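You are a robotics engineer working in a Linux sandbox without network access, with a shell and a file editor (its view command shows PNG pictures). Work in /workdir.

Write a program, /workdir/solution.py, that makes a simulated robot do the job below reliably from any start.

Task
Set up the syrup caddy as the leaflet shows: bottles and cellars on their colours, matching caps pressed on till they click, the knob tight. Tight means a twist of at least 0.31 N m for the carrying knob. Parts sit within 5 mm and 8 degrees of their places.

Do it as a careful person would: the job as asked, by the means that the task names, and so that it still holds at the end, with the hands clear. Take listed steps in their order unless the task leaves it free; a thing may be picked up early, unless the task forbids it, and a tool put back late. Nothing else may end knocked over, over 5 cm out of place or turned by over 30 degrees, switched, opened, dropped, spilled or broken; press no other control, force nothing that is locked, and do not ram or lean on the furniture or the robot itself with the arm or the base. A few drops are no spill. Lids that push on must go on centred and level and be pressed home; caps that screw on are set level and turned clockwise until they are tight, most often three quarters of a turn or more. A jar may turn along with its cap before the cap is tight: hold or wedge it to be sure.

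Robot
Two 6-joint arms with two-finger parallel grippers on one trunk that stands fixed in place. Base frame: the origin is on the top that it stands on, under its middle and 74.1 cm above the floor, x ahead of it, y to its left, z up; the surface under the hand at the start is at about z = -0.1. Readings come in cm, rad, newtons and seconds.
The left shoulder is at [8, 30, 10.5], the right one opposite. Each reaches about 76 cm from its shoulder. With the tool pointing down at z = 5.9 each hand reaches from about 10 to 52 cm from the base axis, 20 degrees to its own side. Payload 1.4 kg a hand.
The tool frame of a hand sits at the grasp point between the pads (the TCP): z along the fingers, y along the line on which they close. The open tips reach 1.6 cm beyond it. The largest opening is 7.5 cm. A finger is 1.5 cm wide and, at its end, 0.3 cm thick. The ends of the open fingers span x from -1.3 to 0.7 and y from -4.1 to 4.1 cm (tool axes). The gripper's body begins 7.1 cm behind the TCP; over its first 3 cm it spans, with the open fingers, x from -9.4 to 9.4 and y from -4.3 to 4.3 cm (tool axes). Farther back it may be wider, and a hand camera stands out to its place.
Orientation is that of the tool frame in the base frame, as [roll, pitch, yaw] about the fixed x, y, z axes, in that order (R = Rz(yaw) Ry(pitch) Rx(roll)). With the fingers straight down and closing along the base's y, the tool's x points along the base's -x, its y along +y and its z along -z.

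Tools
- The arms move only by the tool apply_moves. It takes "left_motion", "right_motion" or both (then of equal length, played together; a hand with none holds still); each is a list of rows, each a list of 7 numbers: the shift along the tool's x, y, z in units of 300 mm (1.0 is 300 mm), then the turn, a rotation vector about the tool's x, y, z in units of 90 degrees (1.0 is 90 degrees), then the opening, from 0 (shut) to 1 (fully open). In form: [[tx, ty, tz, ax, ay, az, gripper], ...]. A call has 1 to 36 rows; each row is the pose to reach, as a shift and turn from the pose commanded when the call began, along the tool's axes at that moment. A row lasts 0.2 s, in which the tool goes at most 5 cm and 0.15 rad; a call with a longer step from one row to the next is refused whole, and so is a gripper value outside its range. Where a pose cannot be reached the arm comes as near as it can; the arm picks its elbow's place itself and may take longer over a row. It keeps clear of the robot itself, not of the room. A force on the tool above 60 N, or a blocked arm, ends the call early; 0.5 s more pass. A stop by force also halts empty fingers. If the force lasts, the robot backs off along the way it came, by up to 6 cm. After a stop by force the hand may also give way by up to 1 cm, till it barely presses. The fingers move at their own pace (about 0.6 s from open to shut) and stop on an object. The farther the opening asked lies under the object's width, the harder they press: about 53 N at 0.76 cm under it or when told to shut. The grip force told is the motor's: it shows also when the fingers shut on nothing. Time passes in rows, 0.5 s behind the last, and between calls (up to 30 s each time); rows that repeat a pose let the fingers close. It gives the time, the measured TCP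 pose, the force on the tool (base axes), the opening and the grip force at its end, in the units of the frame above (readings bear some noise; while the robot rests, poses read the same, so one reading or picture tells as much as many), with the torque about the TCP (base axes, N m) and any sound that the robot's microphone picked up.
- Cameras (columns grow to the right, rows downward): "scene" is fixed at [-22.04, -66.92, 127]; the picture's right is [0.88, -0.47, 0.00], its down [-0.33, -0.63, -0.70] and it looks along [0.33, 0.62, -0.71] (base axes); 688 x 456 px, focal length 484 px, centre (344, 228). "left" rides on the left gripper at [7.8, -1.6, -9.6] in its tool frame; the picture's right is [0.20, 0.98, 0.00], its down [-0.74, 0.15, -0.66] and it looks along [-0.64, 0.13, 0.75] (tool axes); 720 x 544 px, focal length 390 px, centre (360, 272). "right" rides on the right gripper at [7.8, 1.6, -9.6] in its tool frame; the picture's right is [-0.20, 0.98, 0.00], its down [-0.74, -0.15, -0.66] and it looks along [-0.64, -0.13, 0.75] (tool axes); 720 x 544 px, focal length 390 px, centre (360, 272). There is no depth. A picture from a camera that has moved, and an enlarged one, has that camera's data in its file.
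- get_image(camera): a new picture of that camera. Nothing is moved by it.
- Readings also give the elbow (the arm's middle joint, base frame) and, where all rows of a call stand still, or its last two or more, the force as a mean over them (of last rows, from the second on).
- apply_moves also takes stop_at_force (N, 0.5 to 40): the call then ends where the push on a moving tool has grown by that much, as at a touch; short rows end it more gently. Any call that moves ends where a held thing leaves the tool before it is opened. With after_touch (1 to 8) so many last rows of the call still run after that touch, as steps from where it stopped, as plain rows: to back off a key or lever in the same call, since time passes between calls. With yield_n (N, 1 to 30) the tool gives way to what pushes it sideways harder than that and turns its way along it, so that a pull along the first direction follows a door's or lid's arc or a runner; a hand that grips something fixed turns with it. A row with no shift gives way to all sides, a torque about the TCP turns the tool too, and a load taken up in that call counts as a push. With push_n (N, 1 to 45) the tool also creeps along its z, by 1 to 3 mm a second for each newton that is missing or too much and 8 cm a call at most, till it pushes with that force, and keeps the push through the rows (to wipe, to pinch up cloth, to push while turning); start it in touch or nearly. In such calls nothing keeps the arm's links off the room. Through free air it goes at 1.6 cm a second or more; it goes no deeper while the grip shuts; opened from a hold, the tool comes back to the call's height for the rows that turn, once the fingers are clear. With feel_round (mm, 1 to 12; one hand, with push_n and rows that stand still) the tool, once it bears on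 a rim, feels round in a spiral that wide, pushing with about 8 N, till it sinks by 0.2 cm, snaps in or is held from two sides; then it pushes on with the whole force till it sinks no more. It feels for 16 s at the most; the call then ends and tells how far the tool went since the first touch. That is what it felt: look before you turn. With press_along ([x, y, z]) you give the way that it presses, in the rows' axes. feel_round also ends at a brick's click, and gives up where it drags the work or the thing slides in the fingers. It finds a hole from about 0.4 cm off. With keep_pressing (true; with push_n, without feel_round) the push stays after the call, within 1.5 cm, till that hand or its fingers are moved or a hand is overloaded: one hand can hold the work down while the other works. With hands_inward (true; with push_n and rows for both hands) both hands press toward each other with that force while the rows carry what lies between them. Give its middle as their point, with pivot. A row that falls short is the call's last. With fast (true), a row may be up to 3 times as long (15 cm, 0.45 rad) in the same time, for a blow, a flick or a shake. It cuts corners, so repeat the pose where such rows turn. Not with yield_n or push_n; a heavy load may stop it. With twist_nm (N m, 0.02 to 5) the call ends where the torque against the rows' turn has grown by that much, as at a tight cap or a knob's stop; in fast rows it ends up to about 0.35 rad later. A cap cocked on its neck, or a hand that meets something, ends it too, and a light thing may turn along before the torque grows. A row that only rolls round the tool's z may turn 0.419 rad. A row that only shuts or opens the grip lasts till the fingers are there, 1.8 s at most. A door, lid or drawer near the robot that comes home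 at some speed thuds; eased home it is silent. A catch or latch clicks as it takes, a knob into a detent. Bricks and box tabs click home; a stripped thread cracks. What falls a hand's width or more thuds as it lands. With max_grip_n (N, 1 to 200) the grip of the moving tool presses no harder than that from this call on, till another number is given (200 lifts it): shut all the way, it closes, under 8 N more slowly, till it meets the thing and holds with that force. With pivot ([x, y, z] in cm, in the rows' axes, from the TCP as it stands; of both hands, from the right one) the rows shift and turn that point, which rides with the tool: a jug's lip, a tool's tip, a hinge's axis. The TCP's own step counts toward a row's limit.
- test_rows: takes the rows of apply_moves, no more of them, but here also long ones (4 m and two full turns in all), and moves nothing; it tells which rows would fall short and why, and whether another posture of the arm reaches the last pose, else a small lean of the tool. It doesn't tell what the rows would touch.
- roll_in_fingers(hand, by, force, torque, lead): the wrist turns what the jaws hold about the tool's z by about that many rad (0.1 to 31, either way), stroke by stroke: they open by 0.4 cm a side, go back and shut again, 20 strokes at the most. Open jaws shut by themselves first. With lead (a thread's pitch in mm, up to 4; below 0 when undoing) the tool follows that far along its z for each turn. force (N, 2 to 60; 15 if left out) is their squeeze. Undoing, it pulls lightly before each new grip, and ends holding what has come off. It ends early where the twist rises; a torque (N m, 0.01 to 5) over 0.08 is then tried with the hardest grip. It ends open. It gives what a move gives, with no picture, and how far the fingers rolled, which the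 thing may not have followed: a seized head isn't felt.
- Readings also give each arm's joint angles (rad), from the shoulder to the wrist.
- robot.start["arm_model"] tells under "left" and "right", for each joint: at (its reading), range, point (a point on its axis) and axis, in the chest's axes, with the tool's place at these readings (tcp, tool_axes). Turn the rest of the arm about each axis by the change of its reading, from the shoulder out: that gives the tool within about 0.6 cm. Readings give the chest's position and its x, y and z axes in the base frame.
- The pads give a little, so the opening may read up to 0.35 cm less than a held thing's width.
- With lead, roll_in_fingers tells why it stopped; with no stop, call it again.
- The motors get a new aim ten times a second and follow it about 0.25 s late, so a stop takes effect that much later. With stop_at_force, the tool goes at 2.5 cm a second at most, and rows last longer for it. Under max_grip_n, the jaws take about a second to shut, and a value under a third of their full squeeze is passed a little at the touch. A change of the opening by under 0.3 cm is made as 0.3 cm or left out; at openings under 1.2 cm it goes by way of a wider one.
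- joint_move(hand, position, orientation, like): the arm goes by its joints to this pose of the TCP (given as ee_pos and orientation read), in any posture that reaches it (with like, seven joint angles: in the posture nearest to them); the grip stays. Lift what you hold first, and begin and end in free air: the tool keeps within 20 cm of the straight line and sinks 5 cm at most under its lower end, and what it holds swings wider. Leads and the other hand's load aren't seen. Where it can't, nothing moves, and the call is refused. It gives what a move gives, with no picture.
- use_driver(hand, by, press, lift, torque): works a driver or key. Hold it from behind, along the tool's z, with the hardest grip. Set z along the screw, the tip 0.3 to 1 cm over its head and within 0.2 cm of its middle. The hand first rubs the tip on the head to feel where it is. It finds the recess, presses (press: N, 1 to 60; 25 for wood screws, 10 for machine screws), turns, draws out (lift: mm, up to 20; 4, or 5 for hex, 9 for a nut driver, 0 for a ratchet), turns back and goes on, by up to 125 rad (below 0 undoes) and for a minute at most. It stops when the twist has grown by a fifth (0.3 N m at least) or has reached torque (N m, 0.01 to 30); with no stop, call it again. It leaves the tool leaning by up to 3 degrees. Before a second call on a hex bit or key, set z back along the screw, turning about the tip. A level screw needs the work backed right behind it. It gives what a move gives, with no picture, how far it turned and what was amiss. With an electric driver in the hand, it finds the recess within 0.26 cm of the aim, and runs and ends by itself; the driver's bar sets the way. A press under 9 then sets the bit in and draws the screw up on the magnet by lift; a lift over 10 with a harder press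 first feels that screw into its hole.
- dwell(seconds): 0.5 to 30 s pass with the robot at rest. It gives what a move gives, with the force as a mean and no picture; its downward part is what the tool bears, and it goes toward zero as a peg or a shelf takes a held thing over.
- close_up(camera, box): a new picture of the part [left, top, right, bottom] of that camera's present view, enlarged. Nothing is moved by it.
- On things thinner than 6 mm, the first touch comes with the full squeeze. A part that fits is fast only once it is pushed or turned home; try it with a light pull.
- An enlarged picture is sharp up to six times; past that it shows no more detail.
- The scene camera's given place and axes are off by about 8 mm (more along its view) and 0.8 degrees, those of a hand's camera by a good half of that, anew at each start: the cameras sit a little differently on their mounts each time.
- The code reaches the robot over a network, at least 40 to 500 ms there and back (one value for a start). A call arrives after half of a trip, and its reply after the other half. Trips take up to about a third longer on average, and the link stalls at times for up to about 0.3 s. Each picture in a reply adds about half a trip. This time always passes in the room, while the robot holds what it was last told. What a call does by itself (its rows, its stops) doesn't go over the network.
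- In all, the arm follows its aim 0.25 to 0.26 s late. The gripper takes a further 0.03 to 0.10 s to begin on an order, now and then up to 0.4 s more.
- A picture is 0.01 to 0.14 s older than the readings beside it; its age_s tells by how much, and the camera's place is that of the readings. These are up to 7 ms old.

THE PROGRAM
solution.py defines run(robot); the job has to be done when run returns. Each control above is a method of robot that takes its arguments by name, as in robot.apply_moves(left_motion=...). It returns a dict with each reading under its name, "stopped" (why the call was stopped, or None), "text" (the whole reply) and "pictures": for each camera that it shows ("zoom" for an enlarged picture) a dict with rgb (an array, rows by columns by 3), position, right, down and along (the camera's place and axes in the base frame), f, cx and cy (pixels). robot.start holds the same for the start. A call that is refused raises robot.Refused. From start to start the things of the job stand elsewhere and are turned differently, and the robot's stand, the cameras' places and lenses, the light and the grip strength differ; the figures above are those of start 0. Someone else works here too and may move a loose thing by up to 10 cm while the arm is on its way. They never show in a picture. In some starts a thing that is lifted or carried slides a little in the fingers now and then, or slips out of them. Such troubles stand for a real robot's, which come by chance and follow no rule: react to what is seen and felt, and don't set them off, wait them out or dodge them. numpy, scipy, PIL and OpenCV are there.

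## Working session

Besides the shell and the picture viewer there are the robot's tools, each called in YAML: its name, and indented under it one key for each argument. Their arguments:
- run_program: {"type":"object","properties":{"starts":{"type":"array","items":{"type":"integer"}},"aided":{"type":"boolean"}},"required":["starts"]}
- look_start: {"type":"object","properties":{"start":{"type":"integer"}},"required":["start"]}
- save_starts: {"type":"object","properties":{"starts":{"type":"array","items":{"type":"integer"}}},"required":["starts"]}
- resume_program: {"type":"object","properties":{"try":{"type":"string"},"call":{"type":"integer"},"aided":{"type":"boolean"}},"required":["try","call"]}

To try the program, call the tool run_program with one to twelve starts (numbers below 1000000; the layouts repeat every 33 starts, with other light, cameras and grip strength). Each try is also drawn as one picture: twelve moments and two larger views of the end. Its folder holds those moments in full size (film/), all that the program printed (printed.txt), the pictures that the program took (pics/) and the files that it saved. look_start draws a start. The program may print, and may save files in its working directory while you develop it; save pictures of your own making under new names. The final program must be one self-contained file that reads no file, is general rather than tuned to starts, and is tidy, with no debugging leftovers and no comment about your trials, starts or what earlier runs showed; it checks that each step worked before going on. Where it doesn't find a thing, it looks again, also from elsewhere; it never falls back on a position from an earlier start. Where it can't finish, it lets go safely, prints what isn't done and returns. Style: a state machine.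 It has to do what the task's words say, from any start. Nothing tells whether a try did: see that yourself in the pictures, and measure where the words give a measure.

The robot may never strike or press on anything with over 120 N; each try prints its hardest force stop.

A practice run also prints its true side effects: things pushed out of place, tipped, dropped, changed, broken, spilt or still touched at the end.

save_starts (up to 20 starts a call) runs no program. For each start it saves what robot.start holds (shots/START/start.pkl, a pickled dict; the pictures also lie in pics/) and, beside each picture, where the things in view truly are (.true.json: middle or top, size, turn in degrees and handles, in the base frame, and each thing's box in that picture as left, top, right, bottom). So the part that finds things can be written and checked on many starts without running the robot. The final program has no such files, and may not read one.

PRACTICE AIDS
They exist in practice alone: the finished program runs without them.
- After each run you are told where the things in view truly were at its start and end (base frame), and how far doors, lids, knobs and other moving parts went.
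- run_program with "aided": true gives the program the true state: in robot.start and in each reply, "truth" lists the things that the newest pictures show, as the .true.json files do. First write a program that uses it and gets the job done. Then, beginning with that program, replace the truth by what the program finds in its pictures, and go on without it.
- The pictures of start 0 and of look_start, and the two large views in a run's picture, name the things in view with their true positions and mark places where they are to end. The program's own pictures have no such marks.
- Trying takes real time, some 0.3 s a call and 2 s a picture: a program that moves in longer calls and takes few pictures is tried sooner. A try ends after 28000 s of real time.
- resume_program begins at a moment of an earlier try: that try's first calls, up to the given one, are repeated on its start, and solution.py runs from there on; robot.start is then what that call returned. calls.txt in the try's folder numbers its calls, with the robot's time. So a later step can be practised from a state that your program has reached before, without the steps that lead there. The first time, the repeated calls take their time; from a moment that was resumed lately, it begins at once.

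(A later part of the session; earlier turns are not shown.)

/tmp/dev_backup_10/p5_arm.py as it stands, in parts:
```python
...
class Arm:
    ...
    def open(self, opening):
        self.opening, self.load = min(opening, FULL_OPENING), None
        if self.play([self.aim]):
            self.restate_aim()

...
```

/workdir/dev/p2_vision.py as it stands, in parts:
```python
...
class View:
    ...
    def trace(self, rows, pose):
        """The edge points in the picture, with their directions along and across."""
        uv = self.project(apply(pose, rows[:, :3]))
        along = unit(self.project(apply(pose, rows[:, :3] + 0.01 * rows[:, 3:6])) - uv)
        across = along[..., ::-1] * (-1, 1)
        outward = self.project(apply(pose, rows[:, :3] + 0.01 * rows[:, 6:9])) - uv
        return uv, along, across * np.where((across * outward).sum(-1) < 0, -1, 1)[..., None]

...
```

View /workdir/runs/053_start231/film.png

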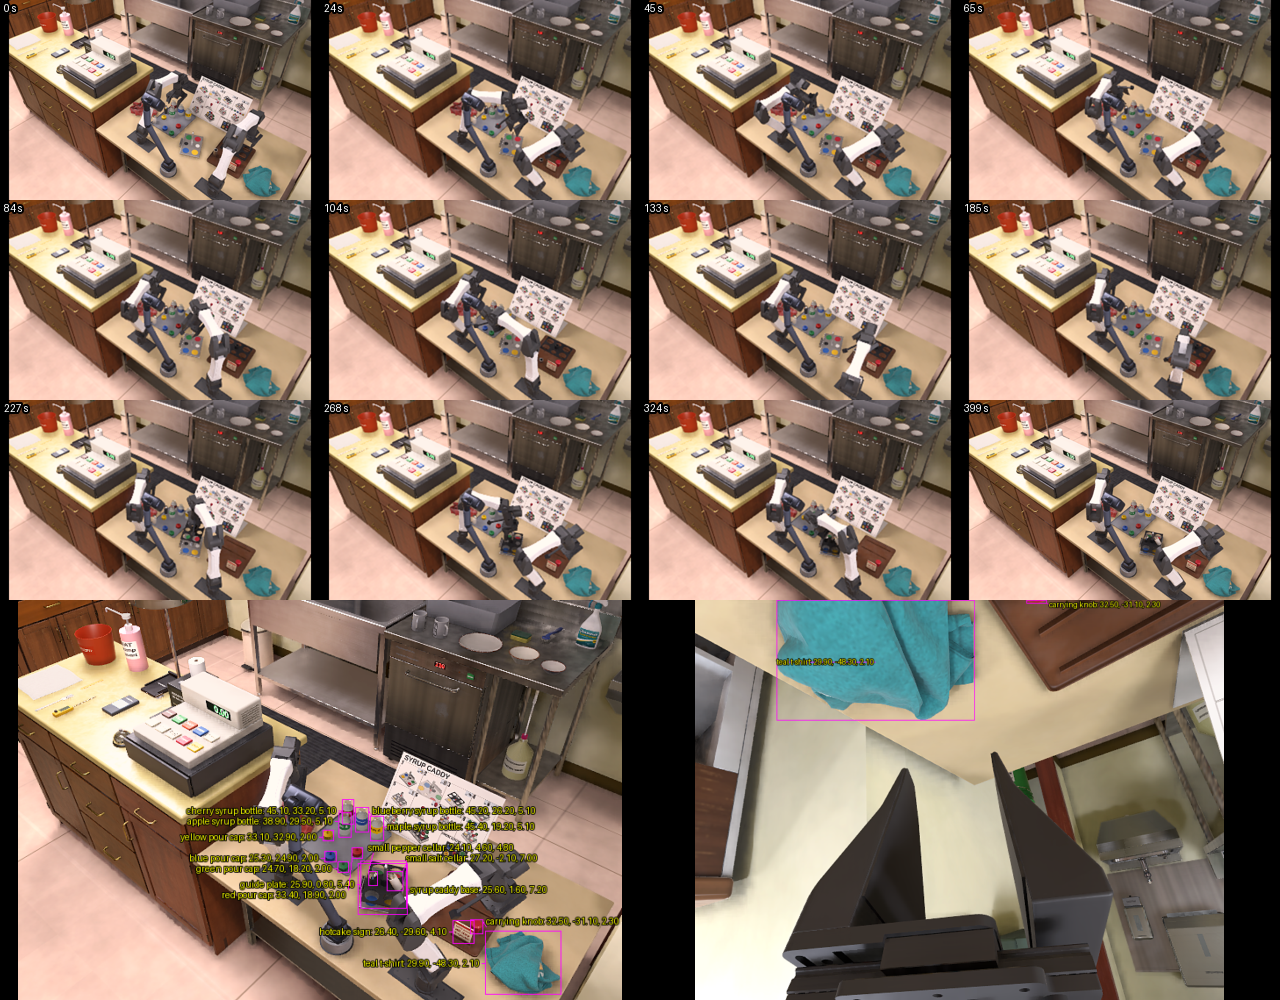

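```bash
cd /workdir/runs/053_start231; sed -n 165,195p trace.txt | cut -c1-400; sed -n 118,135p calls.txt | cut -c1-250; ls pics | tail -22; cat /workdir/dev/mont.py; cat /workdir/dev/mock.py
```

```text
[112|274|83]    settle [-0.02 -0.06  0.05] [-0.09  0.14  0.18 -0.18 -0.31 -0.06]
[113|275|83]    settle [0.1  0.21 0.  ] [-0.16  0.06  0.3  -0.49  0.   -0.05]
[115|278|83] peck [0. 0.] [-0.02  0.06  0.15] [-0.03  0.02 -0.69] [ 0.8 -1.3 -0.5]
[115|278|83] to spot [ 0.01 -0.  ]
[116|280|83] down 0.00 [0.01 0.01 0.08] [ 0.   0.1 -0.8]
[116|280|83] ===== release black cellar
[118|282|83] ===== check black cellar
[119|282|83] shot 35 left
[119|282|84] follow (476, 0.91, array([-0.01, -0.04,  0.03,  0.02,  0.06,  0.03])) (476, 0.91, array([-0.01, -0.05,  0.03,  0.  ,  0.06,  0.04]))
[119|282|84] check (114, 0.9539473684210527, 0) [0.08 0.08 0.01] 0.21 [  24.1    4.6    1.1 -168.     0. ] [25.96  0.89 -0.1  27.    0.  ]
[119|282|84] review [] 473 0.93
[119|282|84] ===== next_step black cellar
[119|282|84] ===== pick white cellar
[119|282|86] grasp left rank 0 score -0.56 tilt 4 take -0.00 set -0.46 slide 0.0 False
[121|289|86] shot 36 left
[121|289|87] hover (141, 0.9840425531914894) [ 0.   -0.01  0.02  0.    0.    0.  ]
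[121|289|87] review [] 0 0
[123|290|87] shot 37 left
[123|290|87] hover (141, 0.9574468085106382) [-0.01 -0.    0.   -0.   -0.    0.  ]
[123|290|87] review [] 0 0
[124|292|87]    settle [-0.08  0.08  0.12] [-0.32  0.53 -0.12 -0.09 -0.17 -0.25]
[125|294|87] gripped 2.84 3.00 31.00 [-0.1   0.1   0.03]
[126|296|87] ===== line_up white cellar
[128|301|87] shot 38 left
[128|301|87] in hand (84, 0.37, array([ 0.21, -0.08,  0.16,  0.99, -0.73,  0.03])) (90, 1.08, array([ 0.01, -0.06,  1.63,  1.18, -0.78,  0.07])) [  27.8   -3.1    3.9 -108.     2. ]
[128|301|87] TROUBLE line_up the white cellar does not sit in the fingers as it should [  27.8   -3.1    3.9 -108.     2. ]
[128|301|87] ===== recover white cellar
[130|303|87] ===== survey white cellar
[130|303|87] memory 326.89
[130|303|87] toppled white cellar []
[133|311|88] shot 39 right
118 281.9 s apply_moves
119 282.1 s get_image
120 288.8 s apply_moves
121 288.9 s get_image
122 290.5 s apply_moves
123 290.7 s get_image
124 292.5 s apply_moves
125 294.3 s apply_moves
126 296.4 s apply_moves
127 300.6 s apply_moves
128 300.8 s get_image
129 302.0 s apply_moves
130 303.2 s apply_moves
131 307.3 s apply_moves
132 311.3 s apply_moves
133 311.4 s get_image
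134 316.7 s apply_moves
135 316.9 s get_image
139_left.json
139_left.png
147_left.json
147_left.png
150_left.json
150_left.png
152_left.json
152_left.png
157_left.json
157_left.png
163_right.json
163_right.png
165_right.json
165_right.png
167_right.json
167_right.png
172_right.json
172_right.png
174_right.json
174_right.png
176_right.json
176_right.png
import sys,cv2,numpy as np
def mont(ims,cols,w=None):
    if w: ims=[cv2.resize(i,(w,int(i.shape[0]*w/i.shape[1])),interpolation=cv2.INTER_AREA) for i in ims]
    H=max(i.shape[0] for i in ims);W=max(i.shape[1] for i in ims)
    ims=[np.pad(i,((0,H-i.shape[0]),(0,W-i.shape[1]),(0,0))) for i in ims]
    while len(ims)%cols: ims.append(np.zeros_like(ims[0]))
    return np.vstack([np.hstack(ims[i:i+cols]) for i in range(0,len(ims),cols)])
if __name__=='__main__':
    out,cols,w=sys.argv[1],int(sys.argv[2]),int(sys.argv[3])
    ims=[]
    for f in sys.argv[4:]:
        i=cv2.imread(f); cv2.putText(i,f.split('/')[-1][:-4],(4,18),0,.6,(0,255,255),2); ims.append(i)
    cv2.imwrite(out,mont(ims,cols,w))
"""Offline helpers: a kinematic stand-in for the robot, and loading of saved shots."""
import devtools,builtins,pickle,glob,time
builtins.STOP='-'
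from p7_job import *
import p7_job
from common import *
from devtools import NAMES
builtins.checkpoint=lambda job,label: None
class Mock:
    class Refused(Exception): pass
    def __init__(s,n):
        s.start=start(n); s.cmd={h:read_pose(s.start,h) for h in HANDS}; s.r={k:v for k,v in s.start.items() if k!='pictures'}; s.r['text']=''; s.rows=0; s.calls=0
        s.mount={h:inverse(s.cmd[h])@camera_pose(s.start['pictures'][h]) for h in HANDS}; s.held={h:0 for h in HANDS}
    def reply(s):
        for h in HANDS:
            s.r[h+'_ee_pos']=s.cmd[h][:3,3].tolist(); s.r[h+'_orientation']=Rotation.from_matrix(s.cmd[h][:3,:3]).as_euler('xyz').tolist()
        s.calls+=1; s.r['t']=s.rows*.2+s.calls*.65; return dict(s.r)
    def apply_moves(s,**kw):
        for h in HANDS:
            if h+'_motion' in kw:
                R=np.array(kw[h+'_motion']); assert 1<=len(R)<=36; T=s.cmd[h]@from_vector(R[:,:6]*Arm.ROW_UNITS); A=np.concatenate([s.cmd[h][None],T]); D=to_vector(inverse(A[:-1])@A[1:])
                assert np.linalg.norm(D[:,:3],axis=1).max()<5 and np.linalg.norm(D[:,3:],axis=1).max()<.15,(np.linalg.norm(D[:,3:],axis=1).max())
                s.cmd[h]=T[-1]; s.rows+=len(R); s.r[h+'_gripper_width']=max(R[-1,6]*7.5,s.held[h])
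        return s.reply()
    def joint_move(s,hand,position,orientation,like): 
        s.cmd[hand]=read_pose({hand+'_ee_pos':position,hand+'_orientation':orientation},hand); return s.reply()
    def get_image(s,camera):
        C=s.cmd[camera]@s.mount[camera]
        return {'pictures':{camera:dict(s.start['pictures'][camera],position=C[:3,3],right=C[:3,0],down=C[:3,1],along=C[:3,2])}}
def oracle(job,n):
    devtools._STATE['truth']=truth(n)
    for name,t in job.scene.things.items():
        p=true_of(name)
        if p is not None: t.rests_at(shift(p[0],p[1],t.rest)@turn(2,p[3]*DEG),.1,1)
def rundir(run):
    a,_,b=str(run).partition(':'); return glob.glob('/workdir/runs/%03d_start%s'%(int(a),b or '*'))[0]
def load_job(run,call):
    return devtools.restore(open('%s/ckpt_%04d.pkl'%(rundir(run),call),'rb').read(),None,vars(p7_job))
def load_raw(run,n):
    d=pickle.load(open('%s/shot_%03d.pkl'%(rundir(run),n),'rb')); d['pic']['rgb']=cv2.imdecode(d['pic']['rgb'],1); return d
def load_shot(run,n,scene):
    d=load_raw(run,n); s=Shot(d['pic'],scene.calibration.models[d['hand']],d['aim'],d['width']); s.raw=d; devtools._STATE['truth']=d['truth']; return s
def draw(shot,items,scale=2,blockers=None):
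    im=cv2.resize(shot.view.rgb[...,::-1].copy(),None,fx=scale,fy=scale,interpolation=cv2.INTER_CUBIC)
    for shape,pose,col,bl in items:
        rows=shot.view.outline(shape,pose,bl)
        for u in (shot.view.project(apply(pose,rows[:,:3]))+.5)*scale-.5: cv2.circle(im,tuple(np.round(u*16).astype(int)),18,col,-1,cv2.LINE_AA,4)
    return im
def draw_scene(shot,scene,scale=2,extra=()):
    U=inverse(shot.camera()@shot.slip)
    return draw(shot,[(t.shape,U@t.pose,(255,0,255),scene.blockers(shot,[t],[(e[0],e[1],0) for e in extra])) for t in scene.resting()]+[(e[0],e[1],(0,255,255),[shot.own_hand()]) for e in extra],scale)
```

```bash
cd /workdir/runs/053_start231/pics; python /workdir/dev/mont.py /tmp/o/m231.png 3 520 157_left.png 163_right.png 165_right.png 167_right.png 172_right.png 174_right.png; cat /workdir/dev/devtools.py
```

```text
# development aids (not part of the final program)
import pickle, time as _time, builtins, io, base64, zlib, copy, sys, os
import numpy as np, cv2
np.set_printoptions(precision=2, suppress=True, linewidth=220)
_LOG=[]; _T0=_time.time(); _STATE={'t':0,'calls':0,'n':0,'truth':{},'file':None,'live':False}
def _fmt(a):
    if isinstance(a,(float,np.floating)): return '%.2f'%a
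    return str(a)
def trace(*a):
    line='[%d|%.0f|%.0f] '%(_STATE['calls'],_STATE['t'],_time.process_time())+' '.join(map(_fmt,a))
    if _STATE['live']:
        with open('trace.txt','a') as f: f.write(line+'\n')
    else: print(line)
def heard(arm):
    r=arm.reply; _STATE['t']=r['t']
    extra=[l for l in r['text'].split('\n') if l.strip() and not l.startswith(('left_','right_','chest','t:','stops so far','left joints allow','right joints allow'))]
    if extra: trace('   heard',extra)
def keep(arm,picture):
    _STATE['n']+=1
    d=dict(hand=arm.hand,aim=arm.aim,width=arm.width(),pic=dict(picture,rgb=cv2.imencode('.png',picture['rgb'])[1]),truth=copy.deepcopy(_STATE['truth']),
           load=arm.load and arm.load.name,load_pose=arm.load_pose,errors=arm.model.errors.copy(),mount=arm.model.mount)
    pickle.dump(d,open('shot_%03d.pkl'%_STATE['n'],'wb')); trace('shot',_STATE['n'],arm.hand)
NAMES={'caddy':'syrup caddy base','yellow bottle':'maple syrup bottle','red bottle':'cherry syrup bottle','blue bottle':'blueberry syrup bottle','green bottle':'apple syrup bottle',
 'white cellar':'small salt cellar','black cellar':'small pepper cellar','guide plate':'guide plate','short spacer':'short spacer','long spacer':'long spacer','sign':'hotcake sign','knob':'carrying knob',
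 **{c+' cap':c+' pour cap' for c in('yellow','red','blue','green')}}
def true_of(name):
    t=_STATE['truth'].get(NAMES[name])
    if not t: return None
    p=np.array(t['centre'][:2]+[t['foot_top_z'][0]],float)
    if name=='caddy':
        a=np.radians(t['yaw']); p[:2]-=0.8*np.array([-np.sin(a),np.cos(a)])
    return np.r_[p,t['yaw'],t['tilt']]
class Counting:
    def __init__(self,robot):
        self._r=robot; self.start=robot.start; self.Refused=robot.Refused; _STATE['live']=True; self._note(robot.start)
    def _note(self,r):
        for t in r.get('truth') or []:
            if 'size' in t: _STATE['truth'][t['name']]=t
    def __getattr__(self,name):
        if name.startswith('_'): raise AttributeError(name)
        def call(**kw):
            _STATE['calls']+=1; r=getattr(self._r,name)(**kw); self._note(r); return r
        return call
class _Pickler(pickle.Pickler):
    def persistent_id(self,o):
        if isinstance(o,Counting): return ('robot',)
        if isinstance(o,type) and _G.get(o.__name__) is o and o.__module__==_G['Job'].__module__: return ('class',o.__name__)
        if type(o).__name__=='View': return ('view',o.f,tuple(o.centre))
        if type(o).__name__=='Step': return ('step',o.name)
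        if type(o).__name__=='Shape': return ('shape',self.shapes[id(o)])
def checkpoint(job,label):
    b=io.BytesIO(); p=_Pickler(b); p.shapes={id(t.shape):n for n,t in job.scene.things.items()}
    for arm in job.arms: arm.reply={k:v for k,v in arm.reply.items() if k!='pictures'}
    if label=='next_step':
        for s in job.scene.calibration.shots: s.view=None
    p.dump((job,label,dict(_STATE))); open('ckpt_%04d.pkl'%_STATE['calls'],'wb').write(b.getvalue()); trace('=====',label,job.step and job.step.name)
    if label in('survey','report'):
        import resource; trace('memory',resource.getrusage(0).ru_maxrss/1024)
def restore(data,robot,g):
    class R: start=None
    shapes={t.name:t.shape for t in g['make_things']()}
    class U(pickle.Unpickler):
        def persistent_load(self,i):
            if i[0]=='robot': return robot
            if i[0]=='class': return g[i[1]]
            if i[0]=='view': return g['View'](dict(rgb=np.zeros((544,720,3),np.uint8),f=i[1],cx=i[2][0]+.5,cy=i[2][1]+.5))
            if i[0]=='step': return next(s for s in g['STEPS'] if s.name==i[1])
            return shapes[i[1]]
    job,label,state=U(io.BytesIO(data)).load(); state.pop('live'); _STATE.update(state)
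    for t in job.scene.things.values(): t.wobble=2.5 if t.name=='sign' else .5
    job.planner.__dict__.setdefault('barred',{a:[] for a in job.arms})
    if not hasattr(job.planner,'yard'):
        import collections; job.planner.yard=None
        if not hasattr(job.planner,'stands'): job.planner.stands=collections.defaultdict(list); job.planner.trays={}
        if job.planner.footprints: job.planner.fence()
    if job.grasp: job.grasp.__dict__.setdefault('tried',[])
    return job,label
_G=globals()
for _n in('trace','heard','keep','true_of','checkpoint'): setattr(builtins,_n,globals()[_n])
```

View /tmp/o/m231.png

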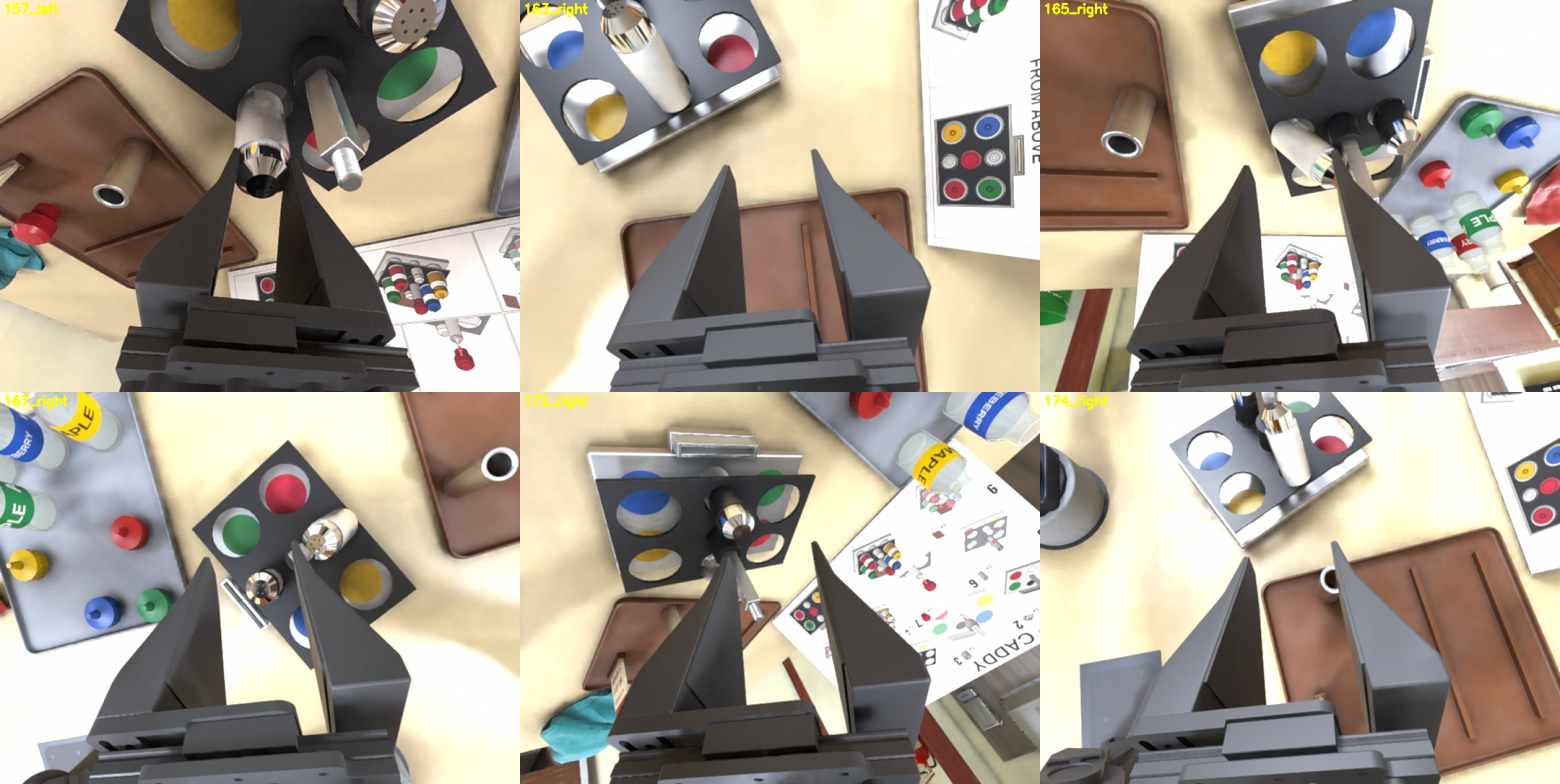

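```bash
cd /workdir/runs; ls | wc -l; echo "--- troubles since run 030"; for d in 03[0-9]_* 04[0-9]_* 05[0-9]_*; do grep -H "TROUBLE" $d/trace.txt 2>/dev/null | grep -E "left the tool|does not sit" | sed 's/\/trace.txt:/ /; s/the commanded pose is now the measured one//' | cut -c1-200; done; echo "--- slides"; python - <<'E'
import glob,re
for f in sorted(glob.glob('0[345][0-9]_*/trace.txt')):
    step=None
    for l in open(f):
        if '=====' in l: step=l.split('=====')[1].strip()
        if 'in hand' in l:
            m=re.findall(r'\((\d+), ([\d.]+), array\(\[([^\]]*)\]\)\)',l)
            if len(m)==2:
                v=[float(x) for x in m[1][2].split(',')]
                if float(m[1][1])>max(float(m[0][1])+.08,.55) and (abs(v[2])>.3 or abs(v[4])>4): print(f[:13],step,m[0][1],m[1][1],v)
E
```

```text
161
--- troubles since run 030
035_start68 [112|320|57] TROUBLE pick stopped in row 5 (left hand): the held thing left the tool;  [ 25.   26.8  -0.3 -82.    0. ]
037_start100 [489|902|88] TROUBLE pick stopped in row 5 (left hand): the held thing left the tool;  [ 28.6  37.7   0.4 -85.    0. ]
037_start100 [641|1342|268] TROUBLE line_up stopped in row 8 (left hand): the held thing left the tool;  [ 29.8  16.5  -1.6 105.  133. ]
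037_start114 [73|200|46] TROUBLE insert stopped in row 8 (left hand): the held thing left the tool;  [  36.2    5.7    0.9 -126.     0. ]
037_start118 [64|209|44] TROUBLE pick stopped in row 7 (right hand): the held thing left the tool;  [  30.   -21.6   -0.5 -111.     0. ]
041_start133 [571|1089|122] TROUBLE pick stopped in row 7 (left hand): the held thing left the tool;  [ 18.5  28.5   0.3 114.    5. ]
041_start133 [589|1124|129] TROUBLE line_up stopped in row 1 (left hand): the held thing left the tool;  [ 21.7  32.3  -1.1 129.  133. ]
041_start140 [489|955|92] TROUBLE pick stopped in row 5 (left hand): the held thing left the tool;  [ 43.8  27.1   0.1 -75.    0. ]
041_start150 [160|376|83] TROUBLE line_up stopped in row 9 (right hand): the held thing left the tool;  [  25.7  -41.8   -0.3 -102.    90. ]
045_start140 [469|897|6] TROUBLE pick stopped in row 5 (left hand): the held thing left the tool;  [ 44.   26.8   0.1 -80.    0. ]
046_start169 [88|240|71] TROUBLE pick stopped in row 6 (right hand): the held thing left the tool;  [ 43.4 -32.6   1.1 -84.    0. ]
046_start177 [86|262|73] TROUBLE pick stopped in row 5 (right hand): the held thing left the tool;  [ 44.2 -20.5   1.2 -92.    0. ]
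046_start177 [492|1122|130] TROUBLE pick stopped in row 5 (left hand): the held thing left the tool;  [ 48.5  28.4   0.3 -88.    0. ]
050_start206 [136|326|64] TROUBLE pick stopped in row 7 (left hand): the held thing left the tool;  [ 28.6  35.8  -0.4 -93.   90. ]
050_start208 [455|842|87] TROUBLE line_up stopped in row 3 (left hand): the held thing left the tool;  [ 35.2  30.2  -0.7 -26.   11. ]
050_start214 [606|1291|128] TROUBLE pick stopped in row 7 (left hand): the held thing left the tool;  [ 22.3  40.1   0.4 127.    0. ]
050_start214 [655|1397|142] TROUBLE line_up the yellow cap does not sit in the fingers as it should [  20.8    4.5   11.7 -154.     1. ]
050_start214 [667|1445|159] TROUBLE line_up the yellow cap does not sit in the fingers as it should [  20.9    4.5   11.7 -154.     0. ]
053_start207 [440|1004|111] TROUBLE pick stopped in row 7 (left hand): the held thing left the tool;  [ 36.9  37.9  -0.6 -76.    0. ]
053_start231 [128|301|87] TROUBLE line_up the white cellar does not sit in the fingers as it should [  27.8   -3.1    3.9 -108.     2. ]
--- slides
035_start47/t line_up yellow bottle 0.83 0.99 [0.03, 0.2, -0.31, 0.11, -0.35, -0.36]
035_start49/t line_up short spacer 0.42 0.63 [0.28, 0.05, -0.56, -0.46, -4.4, 0.49]
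035_start51/t line_up yellow bottle 0.41 0.99 [-0.03, 0.0, -0.05, 0.17, 7.12, -0.16]
035_start51/t line_up sign 0.78 0.97 [-0.37, -0.12, 0.82, -0.54, 2.05, -0.36]
035_start66/t line_up long spacer 0.21 0.57 [0.22, 0.04, 0.7, -0.19, 0.77, 0.28]
037_start103/ line_up short spacer 0.62 0.72 [0.35, 0.1, -0.55, 0.67, -4.1, -0.64]
037_start108/ line_up sign 0.85 0.93 [0.15, -0.07, 0.23, -0.76, 4.76, 0.73]
037_start113/ line_up yellow bottle 0.81 0.94 [0.08, 0.04, -0.32, 0.01, -0.89, -0.1]
037_start116/ line_up short spacer 0.51 0.63 [0.4, -0.08, -0.64, -0.28, -3.33, 0.27]
037_start117/ line_up short spacer 0.39 0.56 [0.27, 0.08, -0.48, 0.25, -2.83, -0.28]
037_start117/ line_up sign 0.71 0.97 [-0.48, -0.07, 0.9, 0.09, 0.11, -1.18]
037_start118/ line_up sign 0.78 0.93 [-0.36, -0.07, 0.8, -0.06, 1.62, -0.49]
041_start133/ line_up red bottle 0.21 0.97 [-0.1, 0.0, 1.2, 0.03, -0.4, 0.01]
041_start137/ line_up sign 0.7 0.9 [-0.03, 0.01, 1.04, -0.33, 2.07, 0.98]
041_start140/ line_up red bottle 0.43 1.0 [0.03, 0.13, 0.04, -0.14, -6.5, -0.05]
041_start148/ line_up short spacer 0.46 0.57 [0.44, -0.18, -0.58, -0.69, -5.45, -0.18]
045_start140/ line_up red bottle 0.42 0.99 [0.03, 0.13, 0.05, -0.14, -6.59, -0.04]
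046_start169/ line_up short spacer 0.49 0.59 [0.28, 0.08, -0.31, 0.6, -3.04, -0.02]
046_start175/ line_up guide plate 0.42 0.91 [-0.02, -0.1, 0.34, -0.01, -0.3, -0.04]
046_start184/ line_up guide plate 0.27 0.87 [-0.04, 0.09, 0.44, -0.04, -0.27, -0.2]
050_start198/ line_up green bottle 0.48 0.84 [0.17, 0.01, 0.37, 0.27, -0.31, -0.01]
050_start206/ line_up guide plate 0.34 0.91 [-0.18, -0.04, 0.48, 0.11, -0.74, -1.24]
050_start208/ line_up sign 0.56 0.82 [-0.13, -0.01, 0.76, 0.65, -3.66, -0.3]
050_start211/ line_up sign 0.64 0.74 [0.02, -0.07, 0.36, -0.32, 5.6, 1.56]
050_start216/ line_up green bottle 0.12 0.88 [0.11, 0.01, -0.14, -2.22, 14.83, 0.08]
053_start202/ line_up short spacer 0.47 0.56 [0.28, 0.06, -0.34, 0.35, -2.32, -0.03]
053_start204/ line_up long spacer 0.33 0.8 [0.12, 0.01, -0.09, -0.65, 14.78, 0.04]
053_start231/ line_up white cellar 0.37 1.08 [0.01, -0.06, 1.63, 1.18, -0.78, 0.07]
```

```bash
cd /workdir/runs; python - <<'E'
import re
def show(run,pat,before,after):
    L=open(run+'/trace.txt').read().split('\n')
    for i,l in enumerate(L):
        if 'TROUBLE' in l and pat in l:
            print('#####',run)
            for x in [x for x in L[max(0,i-before):i+after] if 'settle' not in x and 'review' not in x and 'memory' not in x]: print(x[:260])
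show('053_start204','short',50,32)
show('053_start204','long',16,26)
E
```

```text
##### 053_start204
[62|203|70] shot 23 left
[62|203|70] hover (101, 0.7326732673267327) [ 0.02 -0.01  0.03 -0.    0.    0.  ]
[66|210|70] gripped 2.50 2.60 26.10 [ 0.16 -0.17 -0.39]
[67|212|70] ===== line_up short spacer
[69|216|70] shot 24 left
[69|216|70] in hand (67, 0.54, array([ 0.14, -0.06, -0.1 ,  0.31, -0.74,  0.  ])) (70, 0.54, array([ 0.14, -0.05, -0.11, -0.07, -2.95, -0.04])) [39.5  6.  15.2 93.   1. ]
[69|216|71] follow (72, 0.83, array([ 0.19, -0.04,  0.08, -0.06, -0.05,  0.16])) (72, 1.04, array([ 0.23, -0.1 ,  0.04,  0.  , -0.12,  0.28]))
[72|220|71] shot 25 left
[72|220|71] in hand (68, 0.6, array([ 0.07, -0.  , -0.03,  0.04, -0.64,  0.  ])) (68, 0.63, array([ 0.05,  0.01, -0.04, -0.  , -2.37,  0.03])) [39.8  6.6 15.6 94.   0. ]
[72|220|71] follow (55, 1.02, array([-0.  ,  0.02, -0.01,  0.01, -0.04,  0.04])) (53, 1.04, array([-0.01,  0.02, -0.01, -0.  , -0.03,  0.13]))
[72|220|71] ===== insert short spacer
[76|227|71] peck [0. 0.] [-0.1   0.12  0.25] [-0.04 -0.1  -0.19] [0.1 0.4 3.5]
[80|234|71] peck [-0.04  0.03] [-0.    0.    0.46] [-0.11 -0.1  -0.22] [ 0.5 -0.1  3.9]
[84|240|71] peck [ 0.01 -0.07] [0.07 0.03 0.43] [-0.05 -0.02 -0.26] [-1.3 -0.7  4.7]
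[88|247|71] peck [0.05 0.07] [0.08 0.12 0.26] [ 0.14  0.1  -0.12] [-0.6 -0.7  4.1]
[92|253|71] peck [-0.09 -0.02] [-0.08  0.02 -0.03] [ 0.03 -0.01 -0.15] [-0.2 -0.5  3. ]
[96|260|71] peck [ 0.09 -0.06] [ 0.18 -0.02  0.4 ] [ 0.01 -0.06 -0.22] [-0.7 -0.6  4.4]
[100|267|71] peck [-0.03  0.11] [0.08 0.19 0.18] [-0.12 -0.11 -0.2 ] [-0.1 -2.2  2. ]
[104|273|71] peck [-0.06 -0.11] [0.02 0.02 0.37] [-0.06 -0.11 -0.25] [-0.2 -0.1  3. ]
[104|273|71] TROUBLE insert the short spacer does not go in [39.7  6.3 12.4 94.   1. ]
[104|273|71] ===== recover short spacer
[105|275|71] ===== survey short spacer
[105|275|72] ===== line_up short spacer
[107|276|72] shot 26 left
[107|276|72] in hand (68, 0.5, array([-0.01,  0.01,  0.  ,  0.01, -0.49,  0.  ])) (68, 0.6, array([-0.01,  0.01, -0.01, -0.23, -1.31,  0.03])) [39.6  6.2 14.8 94.   2. ]
[107|276|72] follow (78, 1.07, array([ 0.09, -0.01,  0.03, -0.01, -0.02,  0.12])) (79, 1.09, array([ 0.1 , -0.03,  0.01,  0.01, -0.05,  0.19]))
[110|280|72] shot 27 left
[110|280|72] in hand (68, 0.62, array([-0.02,  0.  ,  0.01, -0.25, -0.1 , -0.  ])) (68, 0.62, array([-0.02,  0.  ,  0.01, -0.25, -0.15, -0.  ])) [39.7  6.5 15.1 94.   3. ]
[110|280|72] follow (81, 1.06, array([-0.03,  0.04, -0.03,  0.04, -0.08, -0.03])) (81, 1.11, array([-0.03,  0.05, -0.02,  0.04, -0.08, -0.06]))
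[110|280|73] ===== insert short spacer
[114|287|73] peck [0. 0.] [0.04 0.09 0.29] [ 0.    0.08 -0.43] [-0.3 -0.5  0.2]
[114|287|73] to spot [0. 0.]
[115|289|73] down 5.72 [-0.14 -0.05  5.99] [ 0.5 -0.8  2.1]
[115|289|73] ===== release short spacer
[117|293|73] ===== check short spacer
[118|293|73] shot 28 left
[118|293|73] follow (74, 1.08, array([-0.04,  0.02, -0.02,  0.03, -0.05, -0.03])) (73, 1.08, array([-0.04,  0.03, -0.01,  0.02, -0.05, -0.03]))
[118|293|73] check False [ 0.03 -0.01  0.  ] 0.01 [39.5  6.4  1.1 88.   0. ] [39.5   6.33 -0.1  85.    0.  ]
[120|299|74] shot 29 left
[120|299|74] follow (197, 0.95, array([ 0.09, -0.  ,  0.03,  0.09, -0.1 , -0.1 ])) (197, 0.97, array([ 0.1 , -0.01,  0.04,  0.12,  0.03, -0.07]))
[120|299|74] check (54, 0.5740740740740741, 0) [ 0.05  0.03 -0.04] 0.13 [39.5  6.4  1.1 88.   0. ] [39.5   6.33 -0.1  85.    0.  ]
##### 053_start204
[196|450|95] in hand (41, 0.63, array([-0.02, -0.03,  0.03,  0.09, -0.21, -0.  ])) (41, 0.68, array([-0.  , -0.03,  0.04, -0.02, -1.64, -0.  ])) [ 39.2   6.1  14.9 177.    1. ]
[196|450|95] follow None None
[199|453|95] shot 48 left
[199|453|95] in hand (41, 0.8, array([ 0.26, -0.01, -0.08,  0.29, -0.71, -0.  ])) (42, 0.79, array([ 0.27, -0.01, -0.08,  0.29, -0.75,  0.03])) [ 39.5   6.5  15.5 178.    0. ]
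[199|453|95] follow None None
[199|453|95] ===== insert long spacer
[203|460|95] peck [0. 0.] [0.12 0.04 0.43] [-0.05 -0.12 -0.32] [-1.3 -1.2  1.6]
[203|460|95] to spot [0. 0.]
[204|463|95] down 0.00 [ 1.71 -0.53  4.34] [-6.1  2.1 10.5]
[204|463|95] TROUBLE insert the long spacer jams on its way in [  40.4    6.2   11.3 -180.    15. ]
[204|463|95] ===== recover long spacer
[205|465|95] ===== survey long spacer
[205|465|95] ===== line_up long spacer
[207|466|95] shot 49 left
[207|466|95] in hand (42, 0.33, array([ 0.14,  0.08,  0.1 , -0.15, -0.24, -0.  ])) (41, 0.8, array([ 0.12,  0.01, -0.09, -0.65, 14.78,  0.04])) [  39.2    6.7   14.8 -178.    17. ]
[207|466|95] follow None None
[209|470|95] shot 50 left
[209|470|95] in hand (41, 0.63, array([-0.03, -0.  ,  0.01, -0.22,  0.3 ,  0.  ])) (41, 0.59, array([-0.06, -0.  ,  0.03, -0.08,  1.06,  0.01])) [ 39.6   6.3  15.5 180.    3. ]
[209|470|96] follow None None
[209|470|96] ===== insert long spacer
[213|477|96] peck [0. 0.] [ 0.07 -0.03  0.51] [-0.14 -0.04 -0.59] [-0.3 -1.   0.6]
[213|477|96] to spot [0. 0.]
[214|479|96] down 0.00 [-0.11 -0.12  0.63] [-2.9 -0.2  1.8]
[214|479|96] ===== release long spacer
[216|482|96] ===== check long spacer
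[217|482|96] shot 51 left
[217|482|96] follow (70, 0.52, array([-0.06, -0.  ,  0.04,  0.03, -0.13, -0.  ])) (72, 0.57, array([ 0.04, -0.5 ,  0.03,  0.03,  0.05,  0.  ]))
```

```bash
cd /workdir/dev; diff -rq . /tmp/dev_backup_10; cd ../runs; python - <<'E'
import re,glob,collections
import numpy as np
H=collections.defaultdict(list)
for f in sorted(glob.glob('04[6-9]_*/trace.txt')+glob.glob('05*_*/trace.txt')):
    step=None; last=None
    for l in open(f):
        if '=====' in l: step=l.split('=====')[1].split()[-1]
        if ' peck ' in l:
            v=[np.array(x.split(),float) for x in re.findall(r'\[([-\d. e]+)\]',l.split('peck')[1])]
            H[step].append(v[2][2]); last=v[2][2]
        if 'TROUBLE insert' in l: print(f[:13],l.strip()[:110],last)
bins=np.arange(-.8,.21,.05)
print(np.round(bins,2))
for k,v in H.items(): print('%8s'%k,np.histogram(np.clip(v,-.79,.19),bins)[0])
E
python - <<'E'
def show(run,pat,before,after):
    L=open('/workdir/runs/'+run+'/trace.txt').read().split('\n')
    for i,l in enumerate(L):
        if 'TROUBLE' in l and pat in l:
            print('#####',run)
            for x in [x for x in L[max(0,i-before):i+after] if 'settle' not in x and 'review' not in x and 'memory' not in x and 'shot' not in x]: print(x[:240])
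show('053_start217','sign',16,30)
E
```

```text
Files ./p0_geom.py and /tmp/dev_backup_10/p0_geom.py differ
Files ./p1_shapes.py and /tmp/dev_backup_10/p1_shapes.py differ
Files ./p2_vision.py and /tmp/dev_backup_10/p2_vision.py differ
Files ./p4_scene.py and /tmp/dev_backup_10/p4_scene.py differ
Files ./p6_plan.py and /tmp/dev_backup_10/p6_plan.py differ
Files ./p7_job.py and /tmp/dev_backup_10/p7_job.py differ
046_start184/ [675|1419|176] TROUBLE insert the sign does not go in [ 36.2  -9.2   1.7 179.    7. ] -0.1
050_start198/ [674|1207|138] TROUBLE insert the sign does not go in [22.4  7.9  2.5 27.   7. ] -0.04
050_start200/ [652|1355|135] TROUBLE insert the sign does not go in [  31.    15.8    1.9 -171.     7. ] 0.03
050_start203/ [553|1026|121] TROUBLE insert the yellow bottle does not go in [ 26.4  17.    2.9 -32.    1. ] 0.08
050_start206/ [713|1434|245] TROUBLE insert the sign jams on its way in [  35.5   16.     2.3 -158.     1. ] -0.48
050_start211/ [636|1191|146] TROUBLE insert the sign jams on its way in [  39.7   -2.9    1.8 -100.     7. ] -0.53
050_start211/ [647|1211|148] TROUBLE insert the sign jams on its way in [  39.7   -2.8    1.3 -101.     6. ] -0.56
050_start216/ [479|872|86] TROUBLE insert the green bottle does not go in [ 22.  -29.5   3.1 -80.   14. ] 0.02
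053_start204/ [104|273|71] TROUBLE insert the short spacer does not go in [39.7  6.3 12.4 94.   1. ] -0.25
053_start204/ [204|463|95] TROUBLE insert the long spacer jams on its way in [  40.4    6.2   11.3 -180.    15. ] -0.32
053_start207/ [680|1515|176] TROUBLE insert the sign does not go in [ 36.2   5.6   1.6 -86.    7. ] -0.02
053_start217/ [657|1329|170] TROUBLE insert the sign jams on its way in [ 36.2  -9.3   1.7 179.    1. ] -0.67
[-0.8  -0.75 -0.7  -0.65 -0.6  -0.55 -0.5  -0.45 -0.4  -0.35 -0.3  -0.25
 -0.2  -0.15 -0.1  -0.05  0.    0.05  0.1   0.15  0.2 ]
  spacer [19  9 14  8  9  4  2  6  0  1  2  4  2  1  0  0  0  0  0  0]
   plate [12  5  3  5  8  1  1  0  0  1  1  0  0  0  0  0  0  0  0  0]
  cellar [ 5  4 12  7 12 12  9  5  5  0  1  0  1  0  0  1  0  0  0  0]
    knob [ 0  2 17  5  8  0  1  1  1  0  1  0  0  0  0  0  0  0  0  0]
  bottle [16 10 18 23 27 21 13 12  6  3  1  0  3  0  3  9  6 20  1  0]
     cap [22 16 18 24 17 22 14  3  4  2  0  3  0  1  3  0  0  0  0  0]
    sign [ 2  0  7  6  5  7  8  4  0  2  0  0  1 17 24 31 29 10  0  1]
##### 053_start217
[651|1316|169] in hand (40, 0.7, array([-0.02, -0.01,  0.03,  0.11,  0.08,  0.09])) (40, 0.75, array([-0.06, -0.02,  0.1 ,  0.11,  0.26,  0.13])) [ 36.3  -9.2   2.4 179.    0. ]
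[651|1316|169] follow (549, 0.8, array([-0.02,  0.02,  0.02, -0.08, -0.03, -0.08])) (549, 0.8, array([-0.02,  0.02,  0.02, -0.09, -0.03, -0.08]))
[651|1316|170] ===== insert sign
[651|1316|170] corner 1 1.62 1.62
[655|1325|170] peck [0. 0.] [0.04 0.11 0.29] [-0.12  0.04 -0.67] [1.8 1.3 2.3]
[656|1328|170] stood [-0.05  0.05 -0.1 ] [1.8 0.5 4.2]
[656|1328|170] to spot [0. 0.]
[657|1329|170] down 0.00 [-0.05  0.09  1.22] [ 2.1 -1.   9.5]
[657|1329|170] TROUBLE insert the sign jams on its way in [ 36.2  -9.3   1.7 179.    1. ]
[657|1329|170] ===== recover sign
[658|1332|170] ===== survey sign
[658|1332|170] ===== line_up sign
[660|1334|170] in hand (40, 0.78, array([-0.01, -0.01,  0.03,  0.11,  0.18,  0.19])) (40, 0.78, array([-0.06, -0.03,  0.18, -0.19,  1.42,  0.43])) [ 36.   -9.2   2.6 179.    1. ]
[660|1334|171] follow (548, 0.81, array([ 0.09, -0.12,  0.02,  0.  ,  0.04,  0.17])) (561, 0.82, array([ 0.1 , -0.12,  0.03, -0.01,  0.02,  0.18]))
[663|1339|172] in hand (40, 0.75, array([-0.02, -0.01,  0.02, -0.05,  0.02,  0.21])) (40, 0.78, array([-0.04, -0.02,  0.06, -0.06,  0.13,  0.19])) [ 36.1  -9.1   2.7 179.    0. ]
[663|1339|172] follow (554, 0.84, array([-0.05,  0.05,  0.03, -0.03, -0.05, -0.08])) (561, 0.84, array([-0.05,  0.05,  0.03, -0.03, -0.04, -0.09]))
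[663|1339|173] ===== insert sign
[663|1339|173] corner 1 1.62 1.61
[667|1348|173] peck [0. 0.] [-0.04 -0.02  0.26] [-0.05 -0.02 -0.76] [0.2 0.5 1.2]
[668|1351|173] stood [ 0.06 -0.03 -0.67] [3.2 2.3 0.6]
[668|1351|173] to spot [0. 0.]
[669|1352|173] down 0.00 [-0.02  0.12  0.1 ] [ 0.1 -0.4 -0.1]
[669|1352|173] ===== release sign
[671|1355|173] ===== check sign
[672|1355|173] follow (612, 0.79, array([ 0.07, -0.08,  0.02, -0.03, -0.  ,  0.11])) (598, 0.81, array([ 0.07, -0.08,  0.02, -0.05, -0.02,  0.13]))
[672|1355|174] check (81, 0.7530864197530864, 0) [-0.09  0.01 -0.  ] 0.36 [ 36.4  -9.2   0.3 178.    0. ] [ 36.63  -1.5   -0.9  178.     0.  ]
```

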